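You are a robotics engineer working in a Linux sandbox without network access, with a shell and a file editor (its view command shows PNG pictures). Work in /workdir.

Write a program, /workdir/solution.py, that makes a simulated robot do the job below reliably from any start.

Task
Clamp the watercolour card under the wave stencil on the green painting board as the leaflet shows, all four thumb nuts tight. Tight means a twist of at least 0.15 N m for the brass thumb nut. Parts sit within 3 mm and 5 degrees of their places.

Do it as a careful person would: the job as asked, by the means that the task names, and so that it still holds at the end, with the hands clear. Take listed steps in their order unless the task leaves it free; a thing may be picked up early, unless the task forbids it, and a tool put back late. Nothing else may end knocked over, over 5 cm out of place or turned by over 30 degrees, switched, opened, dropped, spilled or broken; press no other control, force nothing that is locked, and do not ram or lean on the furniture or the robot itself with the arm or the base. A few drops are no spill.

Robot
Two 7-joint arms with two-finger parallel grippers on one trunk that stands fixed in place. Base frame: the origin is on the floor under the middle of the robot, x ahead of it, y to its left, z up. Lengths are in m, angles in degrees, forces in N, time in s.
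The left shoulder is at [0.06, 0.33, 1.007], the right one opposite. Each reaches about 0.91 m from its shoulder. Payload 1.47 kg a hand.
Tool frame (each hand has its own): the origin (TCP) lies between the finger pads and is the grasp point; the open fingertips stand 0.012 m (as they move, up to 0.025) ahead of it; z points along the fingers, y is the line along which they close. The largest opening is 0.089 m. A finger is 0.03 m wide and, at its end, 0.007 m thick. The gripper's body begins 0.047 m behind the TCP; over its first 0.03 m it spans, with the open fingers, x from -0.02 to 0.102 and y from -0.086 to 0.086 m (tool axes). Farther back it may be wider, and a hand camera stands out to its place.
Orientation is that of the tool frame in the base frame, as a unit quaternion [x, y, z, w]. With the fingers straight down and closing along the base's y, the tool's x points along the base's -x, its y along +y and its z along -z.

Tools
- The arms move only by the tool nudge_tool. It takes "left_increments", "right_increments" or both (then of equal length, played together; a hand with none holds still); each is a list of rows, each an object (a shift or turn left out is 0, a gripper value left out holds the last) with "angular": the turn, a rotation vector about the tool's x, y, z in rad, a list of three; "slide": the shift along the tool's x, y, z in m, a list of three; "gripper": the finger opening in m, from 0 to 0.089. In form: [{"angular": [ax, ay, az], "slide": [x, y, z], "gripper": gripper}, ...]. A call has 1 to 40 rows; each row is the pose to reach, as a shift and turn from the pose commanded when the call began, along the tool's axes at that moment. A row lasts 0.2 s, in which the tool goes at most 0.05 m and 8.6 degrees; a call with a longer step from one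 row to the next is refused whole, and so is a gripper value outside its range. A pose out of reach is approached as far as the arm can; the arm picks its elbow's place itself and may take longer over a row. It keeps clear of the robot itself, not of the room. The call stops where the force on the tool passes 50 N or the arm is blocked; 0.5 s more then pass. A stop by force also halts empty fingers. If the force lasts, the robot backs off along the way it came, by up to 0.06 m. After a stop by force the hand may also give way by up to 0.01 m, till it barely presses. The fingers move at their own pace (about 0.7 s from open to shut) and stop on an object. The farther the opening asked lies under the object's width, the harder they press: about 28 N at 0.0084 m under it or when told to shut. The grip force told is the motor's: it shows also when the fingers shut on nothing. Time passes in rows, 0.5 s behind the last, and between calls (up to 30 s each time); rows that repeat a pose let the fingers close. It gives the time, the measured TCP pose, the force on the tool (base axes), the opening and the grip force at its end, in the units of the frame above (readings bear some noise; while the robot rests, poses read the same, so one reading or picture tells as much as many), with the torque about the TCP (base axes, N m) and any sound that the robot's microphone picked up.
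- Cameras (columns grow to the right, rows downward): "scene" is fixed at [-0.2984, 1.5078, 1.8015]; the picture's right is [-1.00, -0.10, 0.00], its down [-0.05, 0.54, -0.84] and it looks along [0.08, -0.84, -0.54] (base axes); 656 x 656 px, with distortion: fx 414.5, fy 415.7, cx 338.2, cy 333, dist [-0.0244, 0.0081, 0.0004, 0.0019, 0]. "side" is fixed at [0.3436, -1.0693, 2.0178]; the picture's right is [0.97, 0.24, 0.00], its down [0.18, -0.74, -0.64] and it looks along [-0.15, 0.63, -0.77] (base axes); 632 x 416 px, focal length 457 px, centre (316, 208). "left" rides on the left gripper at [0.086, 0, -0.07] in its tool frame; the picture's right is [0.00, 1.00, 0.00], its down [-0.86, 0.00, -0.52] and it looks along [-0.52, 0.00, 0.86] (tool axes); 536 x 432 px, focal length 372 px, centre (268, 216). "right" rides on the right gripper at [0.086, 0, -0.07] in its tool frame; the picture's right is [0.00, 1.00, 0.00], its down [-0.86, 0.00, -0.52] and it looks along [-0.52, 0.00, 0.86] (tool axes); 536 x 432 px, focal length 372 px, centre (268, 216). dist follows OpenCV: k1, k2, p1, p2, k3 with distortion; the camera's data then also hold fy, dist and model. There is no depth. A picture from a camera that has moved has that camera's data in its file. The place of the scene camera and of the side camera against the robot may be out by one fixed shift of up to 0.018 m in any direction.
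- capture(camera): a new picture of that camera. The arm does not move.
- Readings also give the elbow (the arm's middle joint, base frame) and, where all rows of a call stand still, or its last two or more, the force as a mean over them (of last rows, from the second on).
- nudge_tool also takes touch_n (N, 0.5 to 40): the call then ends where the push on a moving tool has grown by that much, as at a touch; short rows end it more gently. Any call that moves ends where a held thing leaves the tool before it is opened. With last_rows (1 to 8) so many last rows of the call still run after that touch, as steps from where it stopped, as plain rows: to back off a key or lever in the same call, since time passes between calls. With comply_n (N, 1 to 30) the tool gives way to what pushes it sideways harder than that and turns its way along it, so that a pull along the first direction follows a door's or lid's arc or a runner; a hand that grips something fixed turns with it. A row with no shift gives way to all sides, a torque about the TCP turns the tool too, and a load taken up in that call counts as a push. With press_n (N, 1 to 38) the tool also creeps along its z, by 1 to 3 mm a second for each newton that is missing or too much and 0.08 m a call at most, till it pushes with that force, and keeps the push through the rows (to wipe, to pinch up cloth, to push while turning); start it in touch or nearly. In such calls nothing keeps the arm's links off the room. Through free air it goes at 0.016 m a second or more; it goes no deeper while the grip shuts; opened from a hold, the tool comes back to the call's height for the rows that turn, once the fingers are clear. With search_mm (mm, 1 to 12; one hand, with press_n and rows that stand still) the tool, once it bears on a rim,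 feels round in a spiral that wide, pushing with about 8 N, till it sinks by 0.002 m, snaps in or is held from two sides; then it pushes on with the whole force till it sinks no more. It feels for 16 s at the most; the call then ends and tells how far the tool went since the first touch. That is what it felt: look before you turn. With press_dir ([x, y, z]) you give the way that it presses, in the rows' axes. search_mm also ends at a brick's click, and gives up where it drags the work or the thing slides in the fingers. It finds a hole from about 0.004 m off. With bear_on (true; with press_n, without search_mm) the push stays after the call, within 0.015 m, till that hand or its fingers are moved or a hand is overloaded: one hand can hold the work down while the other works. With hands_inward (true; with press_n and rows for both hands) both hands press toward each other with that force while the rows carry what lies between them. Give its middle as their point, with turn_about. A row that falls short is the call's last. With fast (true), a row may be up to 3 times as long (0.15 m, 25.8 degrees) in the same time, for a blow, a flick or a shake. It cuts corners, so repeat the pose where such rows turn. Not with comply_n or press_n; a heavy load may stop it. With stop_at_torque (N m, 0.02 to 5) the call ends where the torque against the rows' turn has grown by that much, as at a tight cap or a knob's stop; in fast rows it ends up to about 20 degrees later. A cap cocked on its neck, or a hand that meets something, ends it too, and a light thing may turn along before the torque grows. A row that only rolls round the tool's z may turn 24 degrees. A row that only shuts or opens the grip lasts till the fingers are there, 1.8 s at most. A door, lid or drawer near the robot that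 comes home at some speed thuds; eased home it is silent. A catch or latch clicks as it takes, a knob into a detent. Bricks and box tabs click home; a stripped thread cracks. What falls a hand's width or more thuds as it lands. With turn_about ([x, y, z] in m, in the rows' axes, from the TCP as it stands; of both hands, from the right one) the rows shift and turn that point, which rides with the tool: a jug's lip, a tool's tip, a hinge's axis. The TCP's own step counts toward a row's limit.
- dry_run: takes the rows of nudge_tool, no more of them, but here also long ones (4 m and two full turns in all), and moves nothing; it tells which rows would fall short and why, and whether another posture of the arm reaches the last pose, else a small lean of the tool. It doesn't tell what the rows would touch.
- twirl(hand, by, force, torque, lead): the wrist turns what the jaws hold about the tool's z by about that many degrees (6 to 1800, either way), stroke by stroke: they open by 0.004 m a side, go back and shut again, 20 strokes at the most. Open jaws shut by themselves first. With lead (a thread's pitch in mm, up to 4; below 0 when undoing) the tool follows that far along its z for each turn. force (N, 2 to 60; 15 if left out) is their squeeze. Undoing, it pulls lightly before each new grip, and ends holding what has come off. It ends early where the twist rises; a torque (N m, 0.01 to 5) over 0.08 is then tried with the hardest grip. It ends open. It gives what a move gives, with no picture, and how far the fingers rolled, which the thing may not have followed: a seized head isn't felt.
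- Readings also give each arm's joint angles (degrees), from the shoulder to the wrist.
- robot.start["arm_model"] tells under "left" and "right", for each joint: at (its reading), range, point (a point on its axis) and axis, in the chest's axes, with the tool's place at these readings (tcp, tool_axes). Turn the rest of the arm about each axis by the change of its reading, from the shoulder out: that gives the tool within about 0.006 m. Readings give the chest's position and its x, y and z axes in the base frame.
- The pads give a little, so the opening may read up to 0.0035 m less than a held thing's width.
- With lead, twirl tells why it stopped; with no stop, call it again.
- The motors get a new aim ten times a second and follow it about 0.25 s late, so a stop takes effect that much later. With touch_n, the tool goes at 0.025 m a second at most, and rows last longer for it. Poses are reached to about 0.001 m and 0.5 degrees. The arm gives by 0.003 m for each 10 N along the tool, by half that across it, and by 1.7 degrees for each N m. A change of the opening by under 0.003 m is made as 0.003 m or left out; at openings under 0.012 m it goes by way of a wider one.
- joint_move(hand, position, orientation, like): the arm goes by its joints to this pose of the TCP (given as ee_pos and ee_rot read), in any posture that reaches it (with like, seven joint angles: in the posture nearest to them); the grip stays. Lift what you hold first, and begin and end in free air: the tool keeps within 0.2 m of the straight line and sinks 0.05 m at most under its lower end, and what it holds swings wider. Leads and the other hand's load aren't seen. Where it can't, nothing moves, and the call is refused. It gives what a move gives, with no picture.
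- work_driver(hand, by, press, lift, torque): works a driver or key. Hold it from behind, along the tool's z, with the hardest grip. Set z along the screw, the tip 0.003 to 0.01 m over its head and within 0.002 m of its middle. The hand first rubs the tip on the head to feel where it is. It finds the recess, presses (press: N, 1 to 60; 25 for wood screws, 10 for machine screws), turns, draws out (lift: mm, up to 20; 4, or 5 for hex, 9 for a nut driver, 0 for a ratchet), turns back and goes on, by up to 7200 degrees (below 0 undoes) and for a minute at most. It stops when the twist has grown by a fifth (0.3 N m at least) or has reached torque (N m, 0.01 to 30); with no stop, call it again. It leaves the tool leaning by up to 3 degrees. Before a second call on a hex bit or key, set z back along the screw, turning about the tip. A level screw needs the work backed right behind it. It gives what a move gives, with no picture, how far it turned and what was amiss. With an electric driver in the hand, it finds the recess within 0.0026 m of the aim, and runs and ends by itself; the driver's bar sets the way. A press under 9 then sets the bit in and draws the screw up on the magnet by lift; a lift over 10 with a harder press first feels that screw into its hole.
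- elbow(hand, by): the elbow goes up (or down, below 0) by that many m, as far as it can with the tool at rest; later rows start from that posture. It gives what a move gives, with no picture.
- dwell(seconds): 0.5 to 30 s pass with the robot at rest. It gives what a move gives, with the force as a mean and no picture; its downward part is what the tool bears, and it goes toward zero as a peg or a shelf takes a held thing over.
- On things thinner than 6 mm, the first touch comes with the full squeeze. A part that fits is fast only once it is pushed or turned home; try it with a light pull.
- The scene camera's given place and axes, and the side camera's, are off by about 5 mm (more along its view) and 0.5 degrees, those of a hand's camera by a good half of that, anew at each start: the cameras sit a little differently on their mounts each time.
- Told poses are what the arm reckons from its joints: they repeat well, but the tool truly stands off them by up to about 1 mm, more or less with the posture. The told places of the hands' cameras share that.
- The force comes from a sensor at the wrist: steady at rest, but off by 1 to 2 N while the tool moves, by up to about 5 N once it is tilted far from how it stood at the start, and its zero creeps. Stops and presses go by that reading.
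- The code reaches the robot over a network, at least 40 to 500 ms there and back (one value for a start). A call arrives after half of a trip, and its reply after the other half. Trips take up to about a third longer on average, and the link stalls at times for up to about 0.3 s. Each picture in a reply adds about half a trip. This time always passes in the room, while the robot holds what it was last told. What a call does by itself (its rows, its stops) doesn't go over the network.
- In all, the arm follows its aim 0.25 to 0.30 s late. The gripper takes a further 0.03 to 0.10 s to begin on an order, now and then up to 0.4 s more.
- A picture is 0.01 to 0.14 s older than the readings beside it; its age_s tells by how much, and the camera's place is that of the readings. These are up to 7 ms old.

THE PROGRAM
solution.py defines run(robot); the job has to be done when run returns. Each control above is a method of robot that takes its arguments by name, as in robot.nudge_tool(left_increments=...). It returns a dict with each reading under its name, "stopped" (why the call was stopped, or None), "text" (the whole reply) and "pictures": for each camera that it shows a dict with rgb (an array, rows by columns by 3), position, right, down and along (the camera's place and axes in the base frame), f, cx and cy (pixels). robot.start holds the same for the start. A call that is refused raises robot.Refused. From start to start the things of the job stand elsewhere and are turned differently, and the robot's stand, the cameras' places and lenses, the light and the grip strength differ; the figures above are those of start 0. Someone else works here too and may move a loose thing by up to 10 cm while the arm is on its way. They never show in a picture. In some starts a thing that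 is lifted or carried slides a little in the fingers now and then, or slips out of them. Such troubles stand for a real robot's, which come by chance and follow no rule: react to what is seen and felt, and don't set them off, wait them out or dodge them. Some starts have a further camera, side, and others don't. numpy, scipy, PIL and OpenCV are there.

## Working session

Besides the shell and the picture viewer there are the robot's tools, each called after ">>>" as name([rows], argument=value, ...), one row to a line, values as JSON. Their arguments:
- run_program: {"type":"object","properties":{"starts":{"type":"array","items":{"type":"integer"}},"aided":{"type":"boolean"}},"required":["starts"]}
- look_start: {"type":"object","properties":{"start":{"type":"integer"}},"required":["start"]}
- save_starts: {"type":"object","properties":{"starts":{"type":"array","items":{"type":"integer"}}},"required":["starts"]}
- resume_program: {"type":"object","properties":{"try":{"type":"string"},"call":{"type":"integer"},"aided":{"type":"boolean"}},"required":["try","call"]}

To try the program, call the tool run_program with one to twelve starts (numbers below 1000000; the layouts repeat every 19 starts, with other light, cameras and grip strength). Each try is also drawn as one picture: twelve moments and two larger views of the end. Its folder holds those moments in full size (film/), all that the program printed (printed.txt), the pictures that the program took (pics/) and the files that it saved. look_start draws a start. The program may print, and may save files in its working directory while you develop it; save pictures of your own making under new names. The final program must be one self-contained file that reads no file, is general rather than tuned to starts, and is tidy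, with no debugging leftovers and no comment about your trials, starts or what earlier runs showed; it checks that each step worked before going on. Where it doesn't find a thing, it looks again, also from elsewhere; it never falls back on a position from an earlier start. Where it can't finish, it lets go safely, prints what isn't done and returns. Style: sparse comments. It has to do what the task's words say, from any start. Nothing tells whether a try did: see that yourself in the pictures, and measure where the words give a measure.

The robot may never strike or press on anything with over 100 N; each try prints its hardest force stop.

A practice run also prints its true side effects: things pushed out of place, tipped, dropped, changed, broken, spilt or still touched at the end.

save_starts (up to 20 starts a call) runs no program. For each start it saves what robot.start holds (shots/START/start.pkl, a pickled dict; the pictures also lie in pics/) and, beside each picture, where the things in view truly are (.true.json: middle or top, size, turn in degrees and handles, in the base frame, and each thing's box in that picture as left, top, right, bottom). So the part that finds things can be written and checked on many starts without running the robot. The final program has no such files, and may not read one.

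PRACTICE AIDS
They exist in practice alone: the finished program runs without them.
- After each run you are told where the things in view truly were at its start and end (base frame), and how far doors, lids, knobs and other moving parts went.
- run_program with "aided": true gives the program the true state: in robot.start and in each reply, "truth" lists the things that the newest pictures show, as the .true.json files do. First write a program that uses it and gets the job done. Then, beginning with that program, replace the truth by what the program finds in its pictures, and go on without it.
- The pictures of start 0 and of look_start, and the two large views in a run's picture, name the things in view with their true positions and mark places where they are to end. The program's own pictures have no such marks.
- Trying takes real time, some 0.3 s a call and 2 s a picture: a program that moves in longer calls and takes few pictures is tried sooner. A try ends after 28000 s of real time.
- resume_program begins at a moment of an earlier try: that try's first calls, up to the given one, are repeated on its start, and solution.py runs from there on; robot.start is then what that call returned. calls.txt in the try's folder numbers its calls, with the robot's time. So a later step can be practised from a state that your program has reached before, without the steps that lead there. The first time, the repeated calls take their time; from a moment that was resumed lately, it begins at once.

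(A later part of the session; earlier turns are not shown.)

```bash
cd /workdir && cat src/base.py src/vision.py
```

```text
from collections import namedtuple
from itertools import product

import cv2
import numpy as np
from scipy import fft
from scipy.ndimage import gaussian_filter1d
from scipy.optimize import least_squares
from scipy.spatial.transform import Rotation

UP = np.array([0.0, 0.0, 1.0])


def unit(v):
    v = np.asarray(v, float)
    return v / np.linalg.norm(v, axis=-1, keepdims=True)


def heading(deg):
    return np.array([np.cos(np.radians(deg)), np.sin(np.radians(deg)), 0.0])


def circle(radius, count):
    return radius * np.array([heading(a) for a in np.arange(count) * 360 / count])


def bearing(v):
    return np.degrees(np.arctan2(v[1], v[0]))


def wrap(deg, period=360):
    return (deg + period / 2) % period - period / 2


def turn(axis, deg):
    return Rotation.from_rotvec(unit(axis) * np.radians(deg)).as_matrix()


def at_height(p, z):
    return np.array([p[0], p[1], z])


def angle(R):
    return np.degrees(np.arccos(np.clip((np.trace(R, axis1=-2, axis2=-1) - 1) / 2, -1, 1)))


def swivel(a, b, share=1.0):
    """The shortest turn from direction a to direction b, or a share of it."""
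    axis = np.cross(a, b) + [1e-9, 0, 0]
    return turn(axis, share * np.degrees(np.arctan2(np.linalg.norm(axis), a @ b)))


def tool_down(yaw, lean=0.0):
    """Fingers down, the camera looking toward yaw; lean swings the fingers that way."""
    return turn(UP, yaw) @ turn([0, -1, 0], lean) @ np.diag([-1.0, 1.0, -1.0])


def fingertip(width):
    """How far the fingertips stand ahead of the TCP at this opening."""
    return np.interp(width, (0, 0.018, 0.026, 0.04, 0.06, 0.089), (0.0246, 0.0256, 0.0252, 0.0244, 0.0214, 0.0125))


def hand_points(closed, opened, pad=0.0):
    """Points on the hand, in the tool frame; the fingers sweep between two openings."""
    points = []
    for back, thick in ((0, 0.007), (0.006, 0.008), (0.014, 0.011), (0.025, 0.015), (0.045, 0.025)):
        points += [(x * (0.015 + pad), side * y, fingertip(closed) - back) for x in np.linspace(-1, 1, 7)
                   for y in (closed / 2, opened / 2, opened / 2 + thick + pad) for side in (-1, 1)]
    span = 0.064 + 0.27 * opened
    points += [(x, y * span, z) for x, z in ((-0.022, -0.045), (0.022, -0.045), (-0.04, -0.08), (0.04, -0.08))
               for y in np.linspace(-1, 1, 7)]
    points += [(x, y, z) for x, z in ((0.07, -0.042), (0.108, -0.042), (0.12, -0.08)) for y in (-0.05, 0, 0.05)]
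    points += [point - back * UP for point in circle(0.055, 8) for back in (0.12, 0.18, 0.25)]
    return np.array(points)


class Arm:
    def __init__(self, robot, hand):
        self.robot, self.hand = robot, hand
        model = robot.start["arm_model"][hand]
        chest = np.array(robot.start["chest position"])
        self.at, self.range = np.array(model["at"]), np.array(model["range"])
        self.points, self.axes = chest + model["point"], unit(model["axis"])
        self.tcp, self.tcp_axes = chest + model["tcp"], np.array(model["tool_axes"]).T
        self.shoulder = self.points[0]
        self.side = np.sign(self.shoulder[1])
        self.mount, self.grey, self.held = np.zeros(6), None, None
        self.read(robot.start)

    def read(self, reply):
        self.reply = reply
        self.p = np.array(reply[self.hand + "_ee_pos"])
        self.R = Rotation.from_quat(reply[self.hand + "_ee_rot"]).as_matrix()
        self.q = np.array(reply[self.hand + "_joint angles"])
        self.force = np.array(reply[self.hand + "_contact_force"])
        self.width = reply[self.hand + "_gripper_width"]
        return reply["stopped"]

    def forward(self, q):
        R, t, axes, points = np.eye(3), np.zeros(3), [], []
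        turns = Rotation.from_rotvec(self.axes * np.radians(q - self.at)[:, None]).as_matrix()
        for axis, point, T in zip(self.axes, self.points, turns):
            axes.append(R @ axis)
            points.append(R @ point + t)
            R, t = R @ T, t + R @ (point - T @ point)
        p = R @ self.tcp + t
        return p, R @ self.tcp_axes, np.vstack([np.cross(axes, p - points).T, np.transpose(axes)])

    def slack(self, p, R):
        """How much farther the arm could stretch at these poses."""
        v = self.shoulder - (p - 0.247 * R[..., 2])
        along = (v * R[..., 2]).sum(-1)
        return 0.649 - np.hypot(along, np.sqrt(((v * v).sum(-1) - along**2).clip(0)) - 0.076)

    def drawn_in(self, p, R):
        """The point, moved toward the shoulder as far as the reach requires."""
        for _ in range(60):
            if self.slack(p, R) < 0.008:
                p = p + 0.005 * unit(at_height(self.shoulder - p, 0))
        return p

    def posture(self, p, R):
        """Joint angles with the elbow up, or None."""
        if self.slack(p, R) < 0.004:
            return None
        azimuth = bearing(p - 0.247 * R[:, 2] - self.shoulder)
        q = np.array([azimuth * self.axes[0, 2], 20, 0, 100, 0, 60, 0.0])
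        free = [0, 1, 3, 4, 5, 6]
        for _ in range(40):
            p1, R1, J = self.forward(q)
            error = np.r_[p - p1, Rotation.from_matrix(R @ R1.T).as_rotvec()]
            if np.abs(error).max() < 1e-4:
                q = wrap(q)
                inside = (q > self.range[:, 0] + 5) & (q < self.range[:, 1] - 5)
                return q if inside.all() else None
            J = J[:, free]
            step = np.degrees(np.linalg.solve(J.T @ J + 1e-4 * np.eye(6), J.T @ error))
            q[free] += step / max(1, np.abs(step).max() / 30)
        return None

    def rows(self, rows, **options):
        return self.read(self.robot.nudge_tool(**{self.hand + "_increments": rows}, **options))

    def slide(self, p, R=None, grip=None, step=0.04, hold=1, **options):
        """Go straight to a pose."""
        shift = self.R.T @ (p - self.p)
        spin = np.zeros(3) if R is None else Rotation.from_matrix(self.R.T @ R).as_rotvec()
        n = int(np.ceil(max(np.linalg.norm(shift) / step, np.linalg.norm(spin) / 0.13, 1)))
        n = min(n, 40 - hold)
        rows = [{"slide": (shift * k / n).tolist(), "angular": (spin * k / n).tolist()}
                for k in [*range(1, n + 1)] + [n] * hold]
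        if grip is not None:
            rows[0]["gripper"] = float(grip)
        return self.rows(rows, **options)

    def grip(self, width):
        return self.rows([{"gripper": float(width)}] * 2)

    def path(self, start, q, count=25):
        """Tool poses on the way from above the present pose to a posture, the joints turning evenly."""
        shares = np.linspace(0, 1, count)
        places, turns, _ = map(np.array, zip(*(self.forward(self.q + t * (q - self.q)) for t in shares)))
        return places + np.outer(1 - shares, start - places[0]), turns

    def follow(self, q):
        places, turns = self.path(self.p, q)
        pace = max(np.linalg.norm(np.diff(places, axis=0), axis=1).max() / 0.04,
                   angle(turns[:-1] @ turns[1:].transpose(0, 2, 1)).max() / 7)
        places, turns = (poses[1:] for poses in self.path(self.p, q, int(24 * pace) + 3))
        for first in range(0, len(places), 22):
            rows = [{"slide": (self.R.T @ (p - self.p)).tolist(),
                     "angular": Rotation.from_matrix(self.R.T @ R).as_rotvec().tolist()}
                    for p, R in zip(places[first:first + 22], turns[first:first + 22])]
            stopped = self.rows(rows)
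            if stopped:
                return stopped
        return None

    def raise_elbow(self):
        if abs(self.q[2]) > 12:
            self.read(self.robot.elbow(hand=self.hand, by=0.2))

    def swing(self, p, R, q):
        orientation = Rotation.from_matrix(R).as_quat().tolist()
        return self.read(self.robot.joint_move(hand=self.hand, position=p.tolist(), orientation=orientation,
                                               like=q.tolist()))


class View:
    """One picture of a hand camera, with the fingers masked out."""

    def __init__(self, arm, picture, p, R, width):
        self.arm, self.p, self.R, self.width = arm, p, R, width
        self.rgb = picture["rgb"].astype(np.float32)
        self.f, self.centre = picture["f"], np.array([picture["cx"], picture["cy"]]) - 0.5
        self.told_place = np.array(picture["position"])
        told = np.column_stack([picture["right"], picture["down"], picture["along"]])
        self.told_axes = Rotation.from_matrix(told).as_matrix()
        self.cache = {}
        self.free = np.ones(self.rgb.shape[:2], np.float32)
        sections = ((0.014, 0.009, fingertip(width) + 0.003), (0.018, 0.022, -0.015), (0.022, 0.05, -0.045))
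        for side in (-1, 1):
            corners = [(sx * x, side * (width / 2 + y), z)
                       for x, thick, z in sections for sx in (-1, 1) for y in (-0.001, thick)]
            self.hide(p + corners @ R.T)

    def hide(self, corners):
        hull = cv2.convexHull(self.project(corners).astype(np.int32))
        cv2.fillConvexPoly(self.free, hull, 0)

    def pose(self, mount=None):
        mount = self.arm.mount if mount is None else mount
        return (self.told_place + self.told_axes @ mount[3:],
                self.told_axes @ Rotation.from_rotvec(mount[:3]).as_matrix())

    def project(self, points, mount=None):
        place, axes = self.pose(mount)
        d = (points - place) @ axes
        return d[..., :2] / np.maximum(d[..., 2:], 0.01) * self.f + self.centre

    @staticmethod
    def pick(image, uv):
        uv = np.atleast_3d(uv).astype(np.float32) if uv.ndim == 3 else uv[None].astype(np.float32)
        return cv2.remap(image, uv, None, cv2.INTER_LINEAR)

    def colours(self, points, blur=1.0):
        """Colours at a grid of points, the table's grey being 1, and which of them are in view."""
        uv = self.project(points)
        image = cv2.GaussianBlur(self.rgb, (0, 0), blur) / self.arm.grey
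        return self.pick(image, uv), self.pick(self.free, uv) > 0.99

    def edges(self, blur, distance):
        blur *= 2 if distance < 0.19 else 1.5 if distance < 0.26 else 1
        if blur not in self.cache:
            self.cache[blur] = edge_tensor(self.rgb / self.arm.grey, blur)
        return self.cache[blur]

    def mask(self, colour):
        """Where the picture has this colour, glints filled in."""
        if colour not in self.cache:
            hits = colour(cv2.GaussianBlur(self.rgb, (0, 0), 0.7) / self.arm.grey).astype(np.float32)
            kernel = cv2.getStructuringElement(cv2.MORPH_ELLIPSE, (9, 9))
            self.cache[colour] = cv2.GaussianBlur(cv2.morphologyEx(hits, cv2.MORPH_CLOSE, kernel), (0, 0), 1)
        return self.cache[colour]


def edge_tensor(image, blur):
    """Colour gradient tensor (xx, xy, yy), scaled to about 1 on the crest of any clear edge."""
    smooth = cv2.GaussianBlur(np.sqrt(image + 0.05), (0, 0), blur)
    gx, gy = (cv2.Scharr(smooth, -1, *order) / 32 for order in ((1, 0), (0, 1)))
    tensor = np.dstack([(gx * gx).sum(2), (gx * gy).sum(2), (gy * gy).sum(2)])
    size = 2 * int(1.5 * blur + 0.5) + 1
    crest = cv2.dilate(tensor[..., 0] + tensor[..., 2], np.ones((size, size), np.uint8))
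    crest = cv2.GaussianBlur(crest, (0, 0), blur)
    return tensor / (crest + (0.025 / blur) ** 2)[..., None]


def table_grey(views):
    pixels = np.concatenate([view.rgb[::4, ::4][view.free[::4, ::4] > 0] for view in views]) + 1
    grey = np.median(pixels, 0)
    for _ in range(3):
        c = pixels / grey
        grey = np.median(pixels[(c.max(1) < 1.15 * c.min(1)) & (np.abs(np.log(c.mean(1))) < 0.35)], 0)
    return grey


def green(c):
    return (c[..., 1] > 1.25 * c[..., 0]) & (c[..., 1] > c[..., 2])


def blue(c):
    return (c[..., 2] > 1.25 * c[..., 0]) & (c[..., 2] > 1.1 * c[..., 1])


def wood(c):
    return (c[..., 0] > 1.3 * c[..., 2]) & (c[..., 0] > 1.08 * c[..., 1])


def brass(c):
    return (c[..., 1] > 1.8 * c[..., 2]) & (c[..., 0] > c[..., 1])


def gleaming(c):
    return brass(c) | (c[..., 1] > 1.4)


def neutral(c):
    return c.max(-1) < 1.3 * c.min(-1)


def pale(c):
    return neutral(c) & (c.mean(-1) > 1.1)


class Shape:
    """A thing's edges and solid parts, measured from the middle of its underside."""

    def __init__(self, size, colour, patch, yaws=(0, 180)):
        self.size, self.colour, self.yaws = np.array(size), colour, yaws
        self.patch = np.array(patch, float)
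        self.edge = np.zeros((0, 4, 3))
        self.solids = []

    def line(self, a, b, faces, count):
        """An edge shows where one of its two faces does."""
        a, b = np.array(a, float), np.array(b, float)
        rows = [(a + (b - a) * t, unit(b - a), *faces) for t in (np.arange(count) + 0.5) / count]
        self.edge = np.concatenate([self.edge, rows])
        return self

    def ring(self, centre, radius, face, count, wall=True):
        for out in circle(1, count):
            row = (centre + radius * out, np.cross(UP, out), face * UP, out if wall else face * UP)
            self.edge = np.concatenate([self.edge, [row]])
        return self

    def rim(self, z, face, counts):
        for axis, count in enumerate(counts):
            along, out = np.eye(3)[axis], np.eye(3)[1 - axis]
            for side in (-1, 1):
                middle = side * out * self.size / 2 + z * UP
                half = along * self.size / 2
                self.line(middle - half, middle + half, (face * UP, side * out), count)
        return self

    def holes(self, centres, radius, z, face, count):
        for centre in centres:
            self.ring(at_height(centre, z), radius, face, count, wall=False)
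        return self

    def solid(self, size=None, foot=(0, 0, 0), rounded=False):
        half = np.array(self.size if size is None else size) / 2
        self.solids.append((foot + half * UP, half, rounded))
        return self


def patch(xs, ys, z):
    return [(x, y, z) for x in xs for y in ys]


X, Y = np.eye(3)[:2]
STUDS = np.array(patch((-0.068, 0.068), (-0.052, 0.052), 0))
BAR_HOLES = np.array(patch([0], (-0.052, 0.052), 0))
STUD_TOP = 0.038

BOARD = Shape((0.19, 0.2, 0.018), green, patch((-0.082, 0.082), (-0.07, 0, 0.07), 0.018), (0, 90))
BOARD.rim(0.018, 1, (16, 16)).solid()
for stud in STUDS:
    BOARD.solid((0.006, 0.006, STUD_TOP), stud, True)

PLATE = Shape((0.18, 0.19, 0.008), wood, patch((-0.08, 0, 0.08), (-0.085, 0, 0.085), 0.008))
PLATE.rim(0.008, 1, (16, 16)).rim(0, -1, (4, 4)).solid()

REST = Shape((0.19, 0.22, 0.008), wood, patch((-0.089, 0.089), (-0.09, -0.03, 0.03, 0.09), 0.008))
REST.rim(0.008, 1, (16, 16)).rim(0, -1, (4, 4)).solid()
REST.solid((0.17, 0.032, 0.028), (0, 0.092, 0)).solid((0.105, 0.15, 0.016), (0, -0.028, 0))
SLOT = np.array([0, 0.092, 0.012])

CARD = Shape((0.108, 0.14, 0.002), neutral, patch((-0.04, 0, 0.04), (-0.05, 0, 0.05), 0.002))
CARD.rim(0.002, 1, (16, 16)).solid()

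STANDING_CARD = Shape((0.14, 0.002, 0.108), pale, patch((-0.05, 0, 0.05), [0], 0.108)).solid()
for side in (-1, 1):
    STANDING_CARD.line((-0.07, side * 0.0012, 0.108), (0.07, side * 0.0012, 0.108), (UP, side * Y), 20)
    STANDING_CARD.line((side * 0.07, 0, 0.02), (side * 0.07, 0, 0.108), (Y, -Y), 14)

STENCIL = Shape((0.158, 0.152, 0.002), blue, patch((-0.055, 0.055), (-0.068, -0.03, 0.03, 0.068), 0.002))
STENCIL.rim(0.002, 1, (14, 14)).holes(STUDS, 0.00365, 0.002, 1, 12)
STENCIL.solid().solid((0.016, 0.016, 0.022), rounded=True)

BAR = Shape((0.0178, 0.143, 0.01), neutral, patch([0], np.linspace(-0.04, 0.04, 5), 0.01))
BAR.rim(0.01, 1, (5, 14)).rim(0, -1, (3, 8)).solid()
BAR.holes(BAR_HOLES, 0.0038, 0.01, 1, 12).holes(BAR_HOLES, 0.0038, 0, -1, 12)

NUT = Shape((0.025, 0.025, 0.014), gleaming, circle(0.008, 6) + 0.012 * UP, (0, 1))
NUT.ring(0.014 * UP, 0.0124, 1, 32).ring(0.0053 * UP, 0.0124, -1, 24).holes([UP], 0.0037, 0.014, 1, 16)
NUT.ring(0 * UP, 0.0075, -1, 16, wall=False).holes([UP], 0.0037, 0, -1, 16).solid(rounded=True)
NUT_FACE = Shape(NUT.size, gleaming, []).holes([UP], 0.0068, 0.014, 1, 16).holes([UP], 0.0088, 0.014, 1, 16)
NUT_BODY = np.vstack([circle(0.0118, 12) + 0.0057 * UP, circle(0.0118, 12) + 0.0136 * UP, circle(0.007, 8)])
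NUT_TURNS = np.array([turn(heading(137.5 * i), np.degrees(np.arccos(1 - (i + 0.5) / 60))) for i in range(120)])

LEAFLET_FOOT = Shape((0.42, 0.02, 0), pale, patch(np.linspace(-0.2, 0.2, 15), [0.006], 0), (-135, -45))
LEAFLET_FOOT.line(-0.21 * X, 0.21 * X, (UP, UP), 60)
LEAFLET = Shape((0.42, 0.3, 0), pale, []).solid((0.46, 0.6, 0.15), (0, 0, -0.15))
LEAFLET_SLOPE = 63


class Thing:
    def __init__(self, shape, p, R, score=0.0):
        self.shape, self.p, self.R, self.score = shape, np.array(p, float), R, score
        self.views = []

    @property
    def yaw(self):
        return bearing(self.R[:, 0])

    @property
    def tilt(self):
        return np.degrees(np.arccos(np.clip(self.R[2, 2], -1, 1)))

    @property
    def middle(self):
        return self.world(self.shape.size * UP / 2)

    def world(self, points):
        return self.p + np.asarray(points) @ self.R.T

    @property
    def outline(self):
        return self.world(self.shape.edge[:, 0])

    def local(self, points):
        return (points - self.p) @ self.R

    def moved(self, p, R):
        """This thing, taken as given in a frame that stands at p, R."""
        return Thing(self.shape, p + R @ self.p, R @ self.R, self.score)

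    def seen_from(self, p, R):
        return Thing(self.shape, (self.p - p) @ R, R.T @ self.R, self.score)

    def turned(self, R):
        """This thing, turned about its middle."""
        return Thing(self.shape, self.middle + R @ (self.p - self.middle), R @ self.R, self.score)

    def distance(self, points):
        local, nearest = self.local(points), np.inf
        for centre, half, rounded in self.shape.solids:
            d = np.abs(local - centre)
            if rounded:
                d[..., 0], d[..., 1] = np.hypot(d[..., 0], d[..., 1]), 0
            d -= half
            nearest = np.minimum(nearest, np.linalg.norm(d.clip(0), axis=-1) + d.max(-1).clip(None, 0))
        return nearest


def match(shape, places, turns, views, blur):
    """For many poses at once: the edge support of the visible model points, and their number."""
    points, tangents, face_a, face_b = (shape.edge[:, i] @ turns.transpose(0, 2, 1) for i in range(4))
    points = points + places[:, None]
    support, count = np.zeros(len(places)), np.zeros(len(places))
    for view in views:
        place, axes = view.pose()
        ray = place - points
        facing = np.maximum((face_a * ray).sum(-1), (face_b * ray).sum(-1)) / np.linalg.norm(ray[0, 0])
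        d, t = -ray @ axes, tangents @ axes
        xy = d[..., :2] / np.maximum(d[..., 2:], 0.01)
        tx, ty = np.moveaxis(t[..., :2] - xy * t[..., 2:], -1, 0)
        uv = xy * view.f + view.centre
        xx, xy, yy = np.moveaxis(view.pick(view.edges(blur, d[0, :, 2].mean()), uv), -1, 0)
        across = (xx * ty * ty - 2 * xy * tx * ty + yy * tx * tx) / (tx * tx + ty * ty + 1e-9)
        weight = np.clip(facing / 0.2, 0, 1) * view.pick(view.free, uv)
        support += (weight * across).sum(1)
        count += weight.sum(1)
    return support, count


def seen_in(thing, views):
    uv = [view.project(thing.outline) for view in views]
    return [view for view, at in zip(views, uv) if view.pick(view.free, at).mean() > 0.3]


def rating(thing, views):
    support, count = match(thing.shape, thing.p[None], thing.R[None], views, 1.0)
    return support[0] / (count[0] + 5)


def refine(thing, views, spread, blurs=(2.5, 1.0), prior=0.0):
    """The best pose near a guess; spread holds the doubt in x, y, z (m) and about them (degrees)."""
    views = seen_in(thing, views)
    if not views:
        return Thing(thing.shape, thing.p, thing.R)
    rng = np.random.default_rng(0)
    scale = np.r_[spread[:3], np.radians(spread[3:])]
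    mean, cov = np.zeros(6), np.eye(6)

    def poses(draws):
        turns = thing.R @ Rotation.from_rotvec(draws[:, 3:] * scale[3:]).as_matrix()
        pivot = thing.shape.size * UP / 2
        return thing.middle + draws[:, :3] * scale[:3] @ thing.R.T - turns @ pivot, turns

    for blur in blurs:
        for _ in range(7):
            draws = rng.multivariate_normal(mean, cov, 160)
            draws[0] = mean
            support, count = match(thing.shape, *poses(draws), views, blur)
            merit = (support - 0.35 * count) / len(thing.shape.edge) - prior * (draws**2).sum(1)
            best = draws[np.argsort(-merit)[:20]]
            cov = 0.2 * cov + 0.8 * (best - mean).T @ (best - mean) / len(best) + 1e-6 * np.eye(6)
            mean = best.mean(0)
    places, turns = poses(mean[None])
    fitted = Thing(thing.shape, places[0], turns[0])
    fitted.score = rating(fitted, views)
    return fitted


def brass_cover(points, views):
    """The share of each set of points that is seen on brass."""
    hits, seen = 0, 1e-9
    for view in views:
        uv = view.project(points)
        free = view.pick(view.free, uv)
        hits, seen = hits + (free * view.pick(view.mask(brass), uv)).sum(1), seen + free.sum(1)
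    return hits / seen


def likelihood(nut, views):
    """How well a nut fits the pictures; edges on its blank face would be those of its collar."""
    rays = [view.pose()[0] - nut.middle for view in views]
    close = [view for view, ray in zip(views, rays) if np.linalg.norm(ray) < 0.23 and unit(ray) @ nut.R[:, 2] > 0.55]
    collar = rating(Thing(NUT_FACE, nut.p, nut.R), close)
    return nut.score + brass_cover(nut.world(NUT_BODY)[None], views)[0] - 1 - 1.2 * collar


def tumbled_nuts(middle, floors, views):
    """The best few fits of a nut near a point, with its axis any way and its lowest point on a floor."""
    spots, ways = middle + plan_grid((-0.01, -0.01), (0.011, 0.011), -middle[2], 0.002).reshape(-1, 3), []
    for R, floor in product(NUT_TURNS, floors):
        nut = Thing(NUT, -0.007 * R[:, 2], R)
        places = spots + nut.p + (floor - nut.outline[:, 2].min()) * UP
        cover = brass_cover(places[:, None] + NUT_BODY @ R.T, views)
        places, cover = (values[np.argsort(-cover)[:8]] for values in (places, cover))
        support, count = match(NUT, places, np.tile(R, (len(places), 1, 1)), views, 1.5)
        merit = cover + support / (count + 5)
        ways.append(Thing(NUT, places[merit.argmax()], R, merit.max()))
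    ways.sort(key=lambda way: -way.score)
    for low, high in ((0, 62), (62, 118), (118, 180)):
        for way in [way for way in ways if low <= way.tilt < high][:3]:
            yield refine(way, views, (0.001, 0.001, 0.001, 6, 6, 0), (1.5, 1.0), 0.003)


def samples(points, views):
    return [colours[seen] for colours, seen in (view.colours(points[None]) for view in views)]


def fraction(colour, points, views):
    hits = colour(np.concatenate(samples(points, views)))
    return hits.mean() if len(hits) else 0.0


def colour_share(thing, views):
    return fraction(thing.shape.colour, thing.world(thing.shape.patch), views)


def passes_for_nut(nut, views):
    """Brass is mottled, unlike paint; a faint outline must also hold the only brass about."""
    core = nut.middle + np.vstack([circle(0.002, 8), circle(0.005, 8)])
    shades = [c[brass(c)].sum(1) for c in samples(core, views)]
    mottled = any(len(shade) and shade.max() > 1.35 * shade.min() for shade in shades)
    alone = fraction(brass, core, views) > 0.5 and fraction(brass, nut.middle + circle(0.02, 12), views) < 0.3
    return mottled and (nut.score > 0.5 or alone)


def plan_grid(low, high, z, cell):
    xs, ys = np.arange(low[0], high[0], cell), np.arange(low[1], high[1], cell)
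    return np.dstack([*np.meshgrid(xs, ys), np.full((len(ys), len(xs)), z)])


def proposals(shape, views, z, area, count):
    """Level poses at which the shape's top outline fits the pictures best, laid flat at height z."""
    cell = 0.002
    grid = plan_grid(*area, z + shape.size[2], cell)
    field, tint, cover = np.zeros(grid.shape[:2], complex), np.zeros(grid.shape[:2]), 0.3
    for view in views:
        pixel = np.linalg.norm(view.pose()[0][2] - z) / view.f
        colours, seen = view.colours(grid, max(0.6, 0.4 * cell / pixel))
        seen = cv2.erode(seen.astype(np.uint8), np.ones((5, 5), np.uint8))
        xx, xy, yy = np.moveaxis(edge_tensor(colours, 0.9), -1, 0)
        field += seen * (xx - yy + 2j * xy)
        tint += seen * shape.colour(colours)
        cover = cover + seen
    size = [cv2.getOptimalDFTSize(n + 120) for n in field.shape]
    field, tint = fft.fft2((field / cover).astype(np.complex64), size), fft.rfft2(tint / cover, size)
    top = shape.edge[shape.edge[:, 2, 2] > 0.9]
    yaws = np.arange(*shape.yaws, 2.5)
    fits = []
    for yaw in yaws:
        edge = top @ turn(UP, yaw).T
        outline, inside = np.zeros(size, np.complex64), np.zeros(size, np.float32)
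        spots = tuple(np.round(-edge[:, 0, 1::-1] / cell).astype(int).T)
        np.add.at(outline, spots, -(edge[:, 1, 0] - 1j * edge[:, 1, 1]) ** 2 / len(edge))
        spots = tuple(np.round(-(shape.patch @ turn(UP, yaw).T)[:, 1::-1] / cell).astype(int).T)
        np.add.at(inside, spots, 1 / len(shape.patch))
        fit = fft.ifft2(field * fft.fft2(outline)).real * fft.irfft2(tint * fft.rfft2(inside), size)
        fits.append(fit[:grid.shape[0], :grid.shape[1]].astype(np.float32))
    best, which = np.max(fits, 0), np.argmax(fits, 0)
    return [Thing(shape, at_height(grid[i, j], z), turn(UP, yaws[which[i, j]]), best[i, j])
            for i, j in peaks(best, count, 0.04, 8)]


def brass_spots(views, z, area, count):
    """Places at which all the pictures show brass, however a nut may lie there."""
    grid = plan_grid(*area, z + 0.007, 0.003)
    hits, seen = 0, 0.3
    for view in views:
        uv = view.project(grid)
        free = view.pick(view.free, uv)
        hits, seen = hits + free * view.pick(view.mask(brass), uv), seen + free
    cover = cv2.GaussianBlur(hits / seen, (0, 0), 2)
    return [Thing(NUT, at_height(grid[i, j], z), np.eye(3)) for i, j in peaks(cover, count, 0.35, 7)]


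def peaks(image, count, least, radius):
    for _ in range(count):
        i, j = np.unravel_index(image.argmax(), image.shape)
        if image[i, j] < least:
            break
        yield i, j
        cv2.circle(image, (j, i), radius, 0, -1)


def ruler_points():
    side = [(s * 0.0888, t, 0, 0, 1, 0) for s in (-1, 1) for t in np.arange(-0.092, 0.0921, 0.0015)]
    ends = [(t, s * 0.094, 0, 1, 0, 0) for s in (-1, 1) for t in np.arange(-0.087, 0.0871, 0.0015)]
    return np.array(side + ends).reshape(-1, 2, 3) + [[0, 0, BOARD.size[2]], [0, 0, 0]]


RULER = ruler_points()


def ruler_marks(view, board, mount, reach):
    """Where the board's yellow frame line crosses the normals of its expected image."""
    uv = view.project(board.world(RULER[:, 0]), mount)
    along = unit(view.project(board.world(RULER[:, 0] + 0.001 * RULER[:, 1]), mount) - uv)
    normal = along[:, ::-1] * [-1, 1]
    steps = np.arange(-reach - 4, reach + 4.01, 0.5)
    probes = uv[:, None] + steps[:, None] * normal[:, None]
    red, grn, blu = np.moveaxis(view.pick(view.rgb / view.arm.grey, probes), -1, 0)
    ridge = -gaussian_filter1d(red - 0.5 * blu, 2.4, axis=1, order=2)
    ridge[(grn < 1.12 * blu) | (grn < 0.9 * red) | (view.pick(view.free, probes) < 0.99)] = -1
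    ridge[:, :8] = ridge[:, -8:] = -1
    i, k = np.arange(len(uv)), np.clip(ridge.argmax(1), 1, len(steps) - 2)
    before, peak, after = ridge[i, k - 1], ridge[i, k], ridge[i, k + 1]
    good = (peak > 0.003) & (before > 0) & (after > 0)
    offset = steps[k] + 0.25 * (before - after) / np.where(good, before - 2 * peak + after - 1e-9, -1)
    return i[good], (uv + normal * offset[:, None])[good], normal[good]


def fit_board(board, views, reaches=(8, 4, 2), calibrate=False):
    """The board's place from its frame line; to calibrate, the camera's mount is fitted too."""
    scale = np.array([0.01, 0.01, 3.0, 0.005, 0.005, 0.005, 0.003, 0.003, 0.005])

    def unpack(x):
        placed = Thing(BOARD, board.p + [x[0], x[1], 0], turn(UP, board.yaw + x[2]))
        return placed, x[3:] if calibrate else None

    def misfit(x):
        placed, mount = unpack(x)
        points = placed.world(RULER[:, 0])
        return np.concatenate([((view.project(points[i], mount) - at) * normal).sum(1)
                               for view, (i, at, normal) in zip(views, marks)])

    def cost(x, soft):
        errors = misfit(x)
        return np.r_[np.sign(errors) * soft * np.sqrt(np.log1p((errors / soft) ** 2)), x / scale[:len(x)]]

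    x = np.r_[0, 0, 0, views[0].arm.mount] if calibrate else np.zeros(3)
    for reach in reaches:
        marks = [ruler_marks(view, *unpack(x), reach) for view in views]
        x = least_squares(cost, x, x_scale=scale[:len(x)], args=(max(0.3, reach / 6),), max_nfev=30).x
    placed, mount = unpack(x)
    expected = sum(view.pick(view.free, view.project(placed.world(RULER[:, 0]), mount)).sum() for view in views)
    placed.score = (np.abs(misfit(x)) < 0.8).sum() / (expected + 60)
    placed.mount = mount
    return placed
```

```bash
cd /workdir && cat src/scene.py src/plan.py
```

```text
TABLE = 0.74
WORK_AREA = ((0.33, -0.65), (1.0, 0.6))
LEAST_SCORE = {NUT: 0.27, BAR: 0.36, STENCIL: 0.4, CARD: 0.4}


def best(things):
    return max(things, key=lambda thing: thing.score, default=None)


def around(point, reach):
    return point[:2] - reach, point[:2] + reach


class Scene:
    """What stands where; fitted parts are kept in the board's frame."""

    def __init__(self):
        self.board = None
        self.fixtures, self.loose, self.fitted = {}, [], []

    def on_board(self, part):
        return part.moved(self.board.p, self.board.R)

    def things(self):
        board = [self.board, *map(self.on_board, self.fitted)] if self.board else []
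        return [*self.fixtures.values(), *self.loose, *board]

    def clearance(self, points, skip=None):
        """The least distance to anything, for each set of points."""
        gap = points[..., 2] - TABLE
        for thing in self.things():
            if thing is not skip:
                gap = np.minimum(gap, thing.distance(points))
        return gap.min(-1)

    def support(self, points):
        """The height of the flat top under each point."""
        height = np.full(len(points), TABLE)
        for base in self.things():
            if base.shape in (PLATE, REST, BOARD, STENCIL) or (base.shape is BAR and base not in self.loose):
                for centre, half, rounded in base.shape.solids:
                    over = (np.abs(base.local(points) - centre)[:, :2] < half[:2]).all(1) & (not rounded)
                    height[over] = height[over].clip(base.p[2] + centre[2] + half[2])
        return height

    def lies_level(self, thing):
        """Whether the thing's middle is borne by the highest top under it."""
        core = thing.middle + 0.002 * np.array([X, -X, Y, -Y])
        return self.support(core).min() >= self.support(thing.outline).max() - 0.001

    def settle(self, guess, views):
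        """The way of lying that fits the pictures best."""
        shape = guess.shape
        level = Thing(shape, at_height(guess.p, self.support(guess.p[None])[0]), guess.R)
        if shape is STENCIL:
            return refine(refine(level, views, (0.003, 0.003, 0.003, 0, 0, 2)), views,
                          (0.001, 0.001, 0.002, 1, 1, 0.5), (1.5, 1.0))
        level = refine(level, views, (0.003, 0.003, 0, 0, 0, 2 * (shape is BAR)))
        return (self.settle_bar if shape is BAR else self.settle_nut)(level, views)

    def settle_bar(self, level, views):
        raised = Thing(BAR, at_height(level.p, self.support(level.outline).min() + 0.005), level.R)
        way = level
        if not self.lies_level(level):
            way = refine(raised, views, (0.002, 0.002, 0.003, 3, 6, 1.5), prior=0.005)
        if way.score < 0.6:
            rolled = [raised.turned(turn(level.R[:, 1], roll)) for roll in (-33, 33, 90)]
            way = best([way] + [refine(bar, views, (0.003, 0.002, 0.002, 2, 6, 1.5), prior=0.004) for bar in rolled])
        if 0.01 < way.tilt < 8 and self.lies_level(way):
            flat = Thing(BAR, at_height(way.p, self.support(way.p[None])[0]), turn(UP, way.yaw))
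            flat = refine(flat, views, (0.001, 0.001, 0, 0, 0, 0.5), (1.5, 1.0))
            way = flat if flat.score > way.score - 0.04 else way
        return way

    def settle_nut(self, level, views):
        views, borne = seen_in(level, views), self.lies_level(level)
        if not views or brass_cover(level.world(NUT_BODY)[None], views) < 0.25 or (borne and level.score > 0.62):
            return level
        ways = list(tumbled_nuts(level.middle, set(self.support(level.middle + circle(0.016, 12))), views))
        if borne:
            ways = [level] + [way for way in ways if way.tilt > 20]
        return max(ways, key=lambda way: likelihood(way, views) + 0.03 * (way is level))

    def find(self, shape, views, area, count, heights=(0.004,)):
        """Up to count things of this shape that are not yet fitted, the clearest first."""
        leaflet, found = self.fixtures.get(LEAFLET), []
        kept = [self.on_board(part) for part in self.fitted if part.shape is shape]
        guesses = [guess for h in heights for guess in proposals(shape, views, TABLE + h, area, 2 * count + 4)]
        if shape is NUT:
            guesses += [guess for h in heights for guess in brass_spots(views, TABLE + h, area, 12)]
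        for guess in guesses:
            known = kept + [thing for thing in found if thing.score > 0.62] if shape is NUT else []
            if leaflet and leaflet.distance(guess.p) < 0:
                continue
            if all(np.linalg.norm((thing.middle - guess.p)[:2]) > 0.012 for thing in known):
                thing = self.settle(guess, views)
                if thing.score > LEAST_SCORE[shape] and colour_share(thing, views) > 0.3:
                    if shape is not NUT or passes_for_nut(thing, views):
                        found.append(thing)
        taken = len(kept)
        for thing in sorted(found, key=lambda thing: -thing.score):
            if all(other.distance(thing.middle) > 0.006 for other in kept):
                thing.views = seen_in(thing, views)
                kept.append(thing)
        return kept[taken:taken + count]

    def find_card(self, views, area):
        """Find the card wherever it lies, level or propped on something."""
        self.fixtures.pop(CARD, None)
        fits = []
        for guess in [g for height in (0.002, 0.025) for g in proposals(CARD, views, TABLE + height, area, 3)]:
            ways = [guess] + [guess.turned(turn(axis, 20)) for axis in circle(1, 6)]
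            ways = [refine(way, views, (0.006, 0.006, 0.006, 6, 6, 3), (4.0, 2.5)) for way in ways]
            fits.append(refine(best(ways), views, (0.002, 0.002, 0.002, 2, 2, 1), (1.5, 1.0)))
        fit = best(fit for fit in fits if colour_share(fit, views) > 0.8 and self.clearance(fit.outline) > -0.005)
        if fit and fit.score > LEAST_SCORE[CARD]:
            self.fixtures[CARD] = fit
        return CARD in self.fixtures

    def find_board(self, views, calibrate=False):
        guesses = [refine(g, views, (0.003, 0.003, 0, 0, 0, 2)) for g in proposals(BOARD, views, TABLE, WORK_AREA, 4)]
        guesses.sort(key=lambda guess: -guess.score)
        fits = []
        for guess, quarter in product(([self.board] if self.board else []) + guesses, (0, 90)):
            yaw = guess.yaw + quarter
            if self.board:
                yaw = self.board.yaw + wrap(yaw - self.board.yaw, 180)
            fits.append(fit_board(Thing(BOARD, guess.p, turn(UP, yaw)), views, (10, 5, 3, 2), calibrate))
            if fits[-1].score > 0.7:
                break
        found = bool(fits) and best(fits).score > 0.55
        if found:
            self.board = best(fits)
        return found

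    def find_fixtures(self, views):
        for foot in proposals(LEAFLET_FOOT, views, TABLE, ((self.board.p[0], -0.6), (1.1, 0.6)), 1):
            if foot.score > 0.2:
                self.fixtures[LEAFLET] = Thing(LEAFLET, foot.p, foot.R @ turn(X, LEAFLET_SLOPE))
        spread = (0.002, 0.002, 0, 0, 0, 1.5)
        rests = []
        for guess in proposals(REST, views, TABLE, WORK_AREA, 3):
            guess = refine(guess, views, spread, (1.5,))
            for rest in (guess, guess.turned(turn(UP, 180))):
                card = Thing(STANDING_CARD, rest.world(SLOT), rest.R)
                card = refine(card, views, (0.003, 0.002, 0, 2, 0, 0.7), prior=0.01)
                bare = fraction(wood, rest.world(patch((-0.07, 0, 0.07), (0.06, 0.068), 0.008)), views)
                rests.append((card.score * rest.score * bare, rest, card))
        self.fixtures.pop(STANDING_CARD, None)
        if rests:
            _, rest, card = max(rests, key=lambda entry: entry[0])
            if card.score > 0.28 and not self.fitted:
                self.fixtures.update({REST: rest, STANDING_CARD: card})
        plates = [refine(g, views, spread, (1.5,)) for g in proposals(PLATE, views, TABLE, WORK_AREA, 4)]
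        plate = best(p for p in plates if REST not in self.fixtures or self.fixtures[REST].distance(p.p) > 0.05)
        if plate and plate.score > 0.45:
            self.fixtures[PLATE] = plate


HOVER = 0.06
STUD_REACH = 0.71
TURN_RADIUS = 0.12
SCOOP_OPENING = 0.036

# height and width of the gripped band, the fingertips' depth past it, turns about the part, shifts along the pads
GRIPS = {
    NUT: (0.0095, 0.025, 0.007, range(0, 360, 10), (0, 0.004, 0.008)),
    BAR: (0.005, 0.018, 0.0032, (90, 270), (0, 0.015, 0.03, 0.045)),
    STENCIL: (0.012, 0.016, 0.0075, range(0, 360, 15), (0,)),
}
# extra opening, room to spare beside the fingers, cost
MARGINS = ((0.018, 0.003, 0), (0.012, 0.002, 1), (0.008, 0.0005, 3))

Grasp = namedtuple("Grasp", "arm p R opening cost")


def tool_for(held, goal):
    """The tool pose that brings a held thing to the goal."""
    R = goal.R @ held.R.T
    return goal.p - R @ held.p, R


def on_edge(held):
    return abs(held.R[1, 2]) > 0.7


def squared(held):
    """A held part as the pads square it up and centre it."""
    if held.shape is BAR:
        along = unit(held.R[:, 1] * [1, 0, 1])
        top = Y if on_edge(held) else np.cross(Y, along) * np.sign(along[0])
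        held = held.turned(np.column_stack([np.cross(along, top), along, top]) @ held.R.T)
    elif not on_edge(held):
        held = held.turned(swivel(held.R[:, 2], unit(held.R[:, 2] * [1, 0, 1])))
        if held.shape is NUT:
            held = held.turned(swivel(held.R[:, 0], Y))
    return held.moved(-held.middle[1] * Y, np.eye(3))


def hand_at(p, R, points):
    return p[..., None, :] + points @ np.swapaxes(R, -1, -2)


def reaches(arm, p, R, *offsets):
    return all(arm.posture(p + offset, R) is not None for offset in (0, *offsets))


def stud_distance(arm, stud):
    return np.linalg.norm((stud - arm.shoulder)[..., :2], axis=-1)


def grip_poses(part, square):
    """Tool poses on a part with their costs; square ones hold a nut as it is screwed on."""
    height, _, depth, yaws, shifts = GRIPS[part.shape]
    frames, leans = [(part.R, 0)], range(-30, 31, 10)
    if part.shape is NUT:
        leans, shifts = ([0], shifts[:2]) if square else (range(-180, 180, 10), shifts)
    elif part.shape is BAR and not square:
        frames = [(part.R @ turn(Y, side + roll), (roll / 10) ** 2 + 8 * (side % 180 > 0))
                  for side in (0, 90, 180, 270) for roll in range(-32, 33, 8)]
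    steps = np.array([(side * shift, rise, 0.8 * i * i + 500 * rise) for i, shift in enumerate(shifts)
                      for side in {1, -1 if shift else 1} for rise in (0, 0.002, 0.004, 0.006)])
    places, turns, costs = [], [], []
    for (frame, extra), yaw, lean in product(frames, yaws, leans):
        R = frame @ tool_down(yaw, lean)
        tilt = np.degrees(np.arccos(np.clip(-R[2, 2], -1, 1)))
        if tilt < 42:
            corner = 0 if part.shape is NUT else 0.015 * abs(np.tan(np.radians(lean)))
            along = frame @ heading(yaw) if part.shape is BAR else R[:, 0]
            tips = steps[:, :1] * along + (depth - corner - steps[:, 1:2] - fingertip(0.02)) * R[:, 2]
            # the hand can lean far with its camera on top, but little with the camera below
            unrighted = max(0, abs(wrap(lean + 20)) - 40) * (part.shape is NUT)
            places.append(part.world(height * UP) + tips)
            turns += [R] * len(steps)
            costs.append(steps[:, 2] + extra + (tilt / 15) ** 2 + min(abs(lean), 60) / 20 + unrighted / 4)
    if not places:
        return np.zeros((0, 3)), np.zeros((0, 3, 3)), np.zeros(0)
    return np.concatenate(places), np.array(turns), np.concatenate(costs)


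def seat_pose(scene, arm, held, seat, spare=0.0):
    """The tool pose that puts the held part on its seat with some reach to spare, or None."""
    goal = scene.on_board(seat)
    if held.shape is NUT:
        R = tool_down(bearing(goal.p - arm.shoulder) - 25)
        square = held.R[2, 2] < -np.cos(np.radians(9)) and stud_distance(arm, goal.p) < STUD_REACH + 0.006 - spare
        return (goal.p - R @ held.p, R) if square else None
    width = GRIPS[held.shape][1]
    hand = hand_points(width, width + 0.012)
    poses = [tool_for(held, way) for way in (goal, goal.turned(turn(UP, 180)))]
    for p, R in sorted(poses, key=lambda pose: angle(arm.R.T @ pose[1]) - 3000 * min(arm.slack(*pose), 0.06)):
        if R[2, 2] < -0.75 and arm.slack(p + 0.04 * UP, R) > 0.005 + 2 * spare and reaches(arm, p, R, 0.04 * UP):
            if scene.clearance(hand_at(p + 0.003 * UP, R, hand)) > 0.001 + spare / 4:
                return p, R
    return None


def plan_grasp(scene, arms, part, seat=None, avoid=(), skip=None):
    """The cheapest grasp with room for the hand; given a seat, one that can also put the part there."""
    places, turns, costs = grip_poses(part, seat is not None)
    width, options = GRIPS[part.shape][1], []
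    for arm in arms:
        slack = np.minimum(arm.slack(places, turns), arm.slack(places - 0.028 * turns[..., 2], turns))
        extra = angle(arm.R.T @ turns) / 250 + (slack < 0.015) + 3 * np.linalg.norm(part.p - arm.shoulder)
        for R in avoid:
            extra += 4 * (angle(R.T @ turns) < 25)
        options += [(costs[i] + extra[i] + price, i, arm, width + gap, pad)
                    for i in np.flatnonzero(slack > 0.007) for gap, pad, price in MARGINS]
    if part.shape is NUT and seat is not None:
        options = [o for o in options if stud_distance(o[2], scene.on_board(seat).p) < STUD_REACH]
    hands = {width + gap: hand_points(width, width + gap, pad) for gap, pad, _ in MARGINS}
    options.sort(key=lambda option: option[0])
    for start in range(0, min(len(options), 9000), 150):
        batch = options[start:start + 150]
        points = np.array([hand_at(places[i], turns[i], hands[opening]) for _, i, _, opening, _ in batch])
        for (cost, i, arm, opening, _), gap in zip(batch, scene.clearance(points, skip or part)):
            p, R = places[i], turns[i]
            if gap > 0.0012 and (seat is None or seat_pose(scene, arm, squared(part.seen_from(p, R)), seat, 0.006)):
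                if reaches(arm, p, R, -0.028 * R[:, 2]):
                    return Grasp(arm, p, R, opening, cost)
    return None


def choose_part(scene, arms, parts, seat):
    """The handiest part, and its seat unless it is better laid flat and taken anew first."""
    options = []
    for part, (goal, price) in product(parts, ((seat, 0), (None, 4))):
        plan = plan_grasp(scene, arms, part, goal)
        if plan:
            options.append((plan.cost + price + 30 * max(0, 0.5 - part.score), part, goal))
    return min(options, key=lambda option: option[0])[1:] if options else (None, None)


def free_spots(scene, shape):
    """Level places on the fitted stencil and on the parts' plate that have room for a part."""
    bases = [(scene.on_board(part), 0.04, 0.05) for part in scene.fitted if part.shape is STENCIL]
    bases += [(scene.fixtures[PLATE], 0.055, 0.055)] if PLATE in scene.fixtures else []
    for base, dx, dy in bases:
        for x, y, yaw in product((-dx, 0, dx), (-dy, 0, dy), (0, 90) if shape is BAR else (0,)):
            spot = Thing(shape, base.world([x, y, base.shape.size[2]]), turn(UP, base.yaw + yaw))
            top = spot.outline[spot.outline[:, 2] > spot.p[2] + 0.009]
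            if np.ptp(scene.support(top)) < 0.001 and scene.clearance(top) > 0.006:
                yield spot


def plan_set_down(scene, arm, spot):
    """The tool pose that lays the held part most nearly flat on the spot: (cost, p, R) or None."""
    held, options, rolls = arm.held, [], [0]
    hand = hand_points(arm.width, arm.width + 0.012, 0.002)
    if held.shape is BAR and on_edge(held):
        hand, rolls = np.vstack([hand, hand_points(0.036, 0.09) - 0.008 * UP]), (-90, 90)
    for yaw, roll in product(range(0, 360, 30 if held.shape is NUT else 180), rolls):
        flat = tool_for(held, spot.turned(turn(UP, yaw) @ turn(spot.R[:, 1], roll)))[1]
        lean = max(1, np.degrees(np.arccos(np.clip(-flat[2, 2], -1, 1))))
        for limit in {min(lean, limit) for limit in range(5, 66, 10)}:
            R = swivel(flat[:, 2], -UP, 1 - limit / lean) @ flat
            part, fingers = held.moved(np.zeros(3), R), hand @ R.T
            bottom = part.outline[:, 2].min()
            drop = max(0, bottom - fingers[:, 2].min() + 0.001)
            p = at_height(spot.p - part.middle, spot.p[2] - bottom + drop)
            if arm.slack(p + 0.04 * UP, R) > 0.008:
                options.append(((lean - limit) / 10 + 500 * drop + angle(arm.R.T @ R) / 250, p, R))
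    for cost, p, R in sorted(options, key=lambda option: option[0]):
        if scene.clearance(hand_at(p + 0.001 * UP, R, hand)) > 0.0015 and reaches(arm, p, R, 0.04 * UP):
            return cost, p, R
    return None


def plan_clearing(scene, arms, part):
    """The shift that takes a hemmed-in part to where it is best grasped, or None."""
    waist, options = np.array([at_height(point, part.p[2] + 0.004) for point in part.outline]), []
    gap = min(scene.clearance(waist, part), 0.003) - 0.001
    for shift in np.vstack([circle(0.02, 12), circle(0.04, 12)]):
        moved = part.moved(shift, np.eye(3))
        if scene.lies_level(moved) and scene.clearance(waist + np.linspace(0 * shift, shift, 8)[:, None], part).min() > gap:
            plan = plan_grasp(scene, arms, moved, skip=part)
            if plan:
                options.append((plan.cost + 20 * np.linalg.norm(shift), shift))
    return min(options, key=lambda option: option[0])[1] if options else None


def plan_drag(scene, arms):
    """The shortest shift of the board that lets a hand turn above every stud."""
    board, leaflet = scene.board, scene.fixtures.get(LEAFLET)
    shifts = plan_grid((-0.15, -0.1), (0.0201, 0.1001), 0, 0.005).reshape(-1, 3).round(4)
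    studs = board.world(STUDS) + shifts[:, None]
    spare = np.where(shifts.any(1), 0.008, 0)
    fine = np.min([stud_distance(arm, studs) for arm in arms], 0).max(1) < STUD_REACH - 0.002 - spare
    if leaflet:
        rim = circle(TURN_RADIUS, 18) + 0.105 * UP
        fine &= leaflet.distance(studs[:, :, None] + rim).min((1, 2)) > 0.004 + spare
    outline = np.concatenate([board.outline - z * UP for z in (0.006, 0.014)])
    cost = np.linalg.norm(shifts, axis=1)
    for thing in [*scene.fixtures.values(), *scene.loose]:
        gaps = np.min([thing.distance(outline + share * shifts[:, None]).min(1) for share in (0.5, 1)], 0)
        cost += (gaps < min(0.006, thing.distance(outline).min() - 0.001)) * (0.1 - 10 * gaps.clip(None, 0))
    return shifts[fine][cost[fine].argmin()] if fine.any() else None


def slanted(way, normal, slope, flip):
    """Fingers pointing that way along a plane and down into it, with the pads one above the other."""
    x = flip * np.cross(normal, way)
    z = turn(np.cross(normal, way), slope) @ way
    return np.column_stack([x, np.cross(z, x), z])


def plan_card_lay(scene, arm, held):
    """The tool pose that stands the held card's far edge in the recess, leaning over it, or None."""
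    axis, options = np.abs(held.R[2, :2]).argmax(), []
    half, ahead = CARD.size[axis] / 2, held.R[:, axis] * np.sign(held.R[2, axis])
    for side, flip, slope in product((-1, 1), (-1, 1), (35, 42, 50)):
        way = side * scene.board.R[:, axis]
        R = slanted(way, UP, slope, flip) @ swivel(ahead, UP)
        p = scene.board.world(0.016 * UP) + (half - 0.002) * way - R @ (held.middle + half * ahead)
        q = arm.posture(p, R)
        if q is not None and reaches(arm, p, R, 0.05 * UP) and arm.slack(p + 0.05 * UP, R) > 0.008:
            gap = scene.clearance(hand_at(p, R, hand_points(0.002, 0.07)))
            if gap > 0.001:
                awkward = np.abs(q - arm.q).max() / 100 + max(0, 12 - abs(q[5])) / 3
                options.append((slope / 3 + awkward - 300 * min(gap, 0.006), p, R))
    return min(options, key=lambda option: option[0])[1:] if options else None


def scoop_poses(card):
    """Ways to slip one finger under an edge of the card: cost, tool pose, and the card as it will be held."""
    normal = card.R[:, 2]
    for axis, side, flip, shift, skew in product((0, 1), (-1, 1), (-1, 1), np.linspace(-0.42, 0.42, 7), (0, -35, 35)):
        inward = side * card.R[:, axis]
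        way = turn(normal, skew) @ inward
        edge = card.middle - CARD.size[axis] / 2 * inward + shift * CARD.size[1 - axis] * card.R[:, 1 - axis]
        squared_up = card.seen_from(edge, slanted(way, normal, 0, flip))
        for slope, depth in product(range(15, 56, 10), (0.024, 0.018, 0.013) + (0.009,) * (not skew)):
            if depth * np.tan(np.radians(slope)) < SCOOP_OPENING - 0.009:
                R = slanted(way, normal, slope, flip)
                bite = np.array([-0.015 * flip * np.sign(skew), 0, fingertip(SCOOP_OPENING) - depth])
                p = edge - R @ bite + flip * (SCOOP_OPENING / 2 - 0.0035) * R[:, 1]
                cost = slope / 15 - 200 * depth + 4 * abs(shift) + axis + abs(skew) / 12
                yield cost, p, R, squared_up.moved(bite - 0.001 * UP, np.eye(3))


def plan_scoop(scene, arms, card):
    """The cheapest scoop after which the card can be laid: the grasp and the held card, or None."""
    hand, options = hand_points(SCOOP_OPENING, SCOOP_OPENING), []
    for (cost, p, R, held), arm in product(scoop_poses(card), arms):
        if arm.slack(p, R) > 0.006:
            gap = scene.clearance(hand_at(p - np.outer((0, 0.015, 0.04), R[:, 2]), R, hand), card).min()
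            if gap > 0.001:
                cost += 3 * stud_distance(arm, p) - 600 * min(gap, 0.005)
                options.append((Grasp(arm, p, R, SCOOP_OPENING, cost), held))
    for grasp, held in sorted(options, key=lambda option: option[0].cost):
        arm, p, R = grasp[:3]
        if reaches(arm, p, R, -0.04 * R[:, 2]) and plan_card_lay(scene, arm, held):
            return grasp, held
    return None
```

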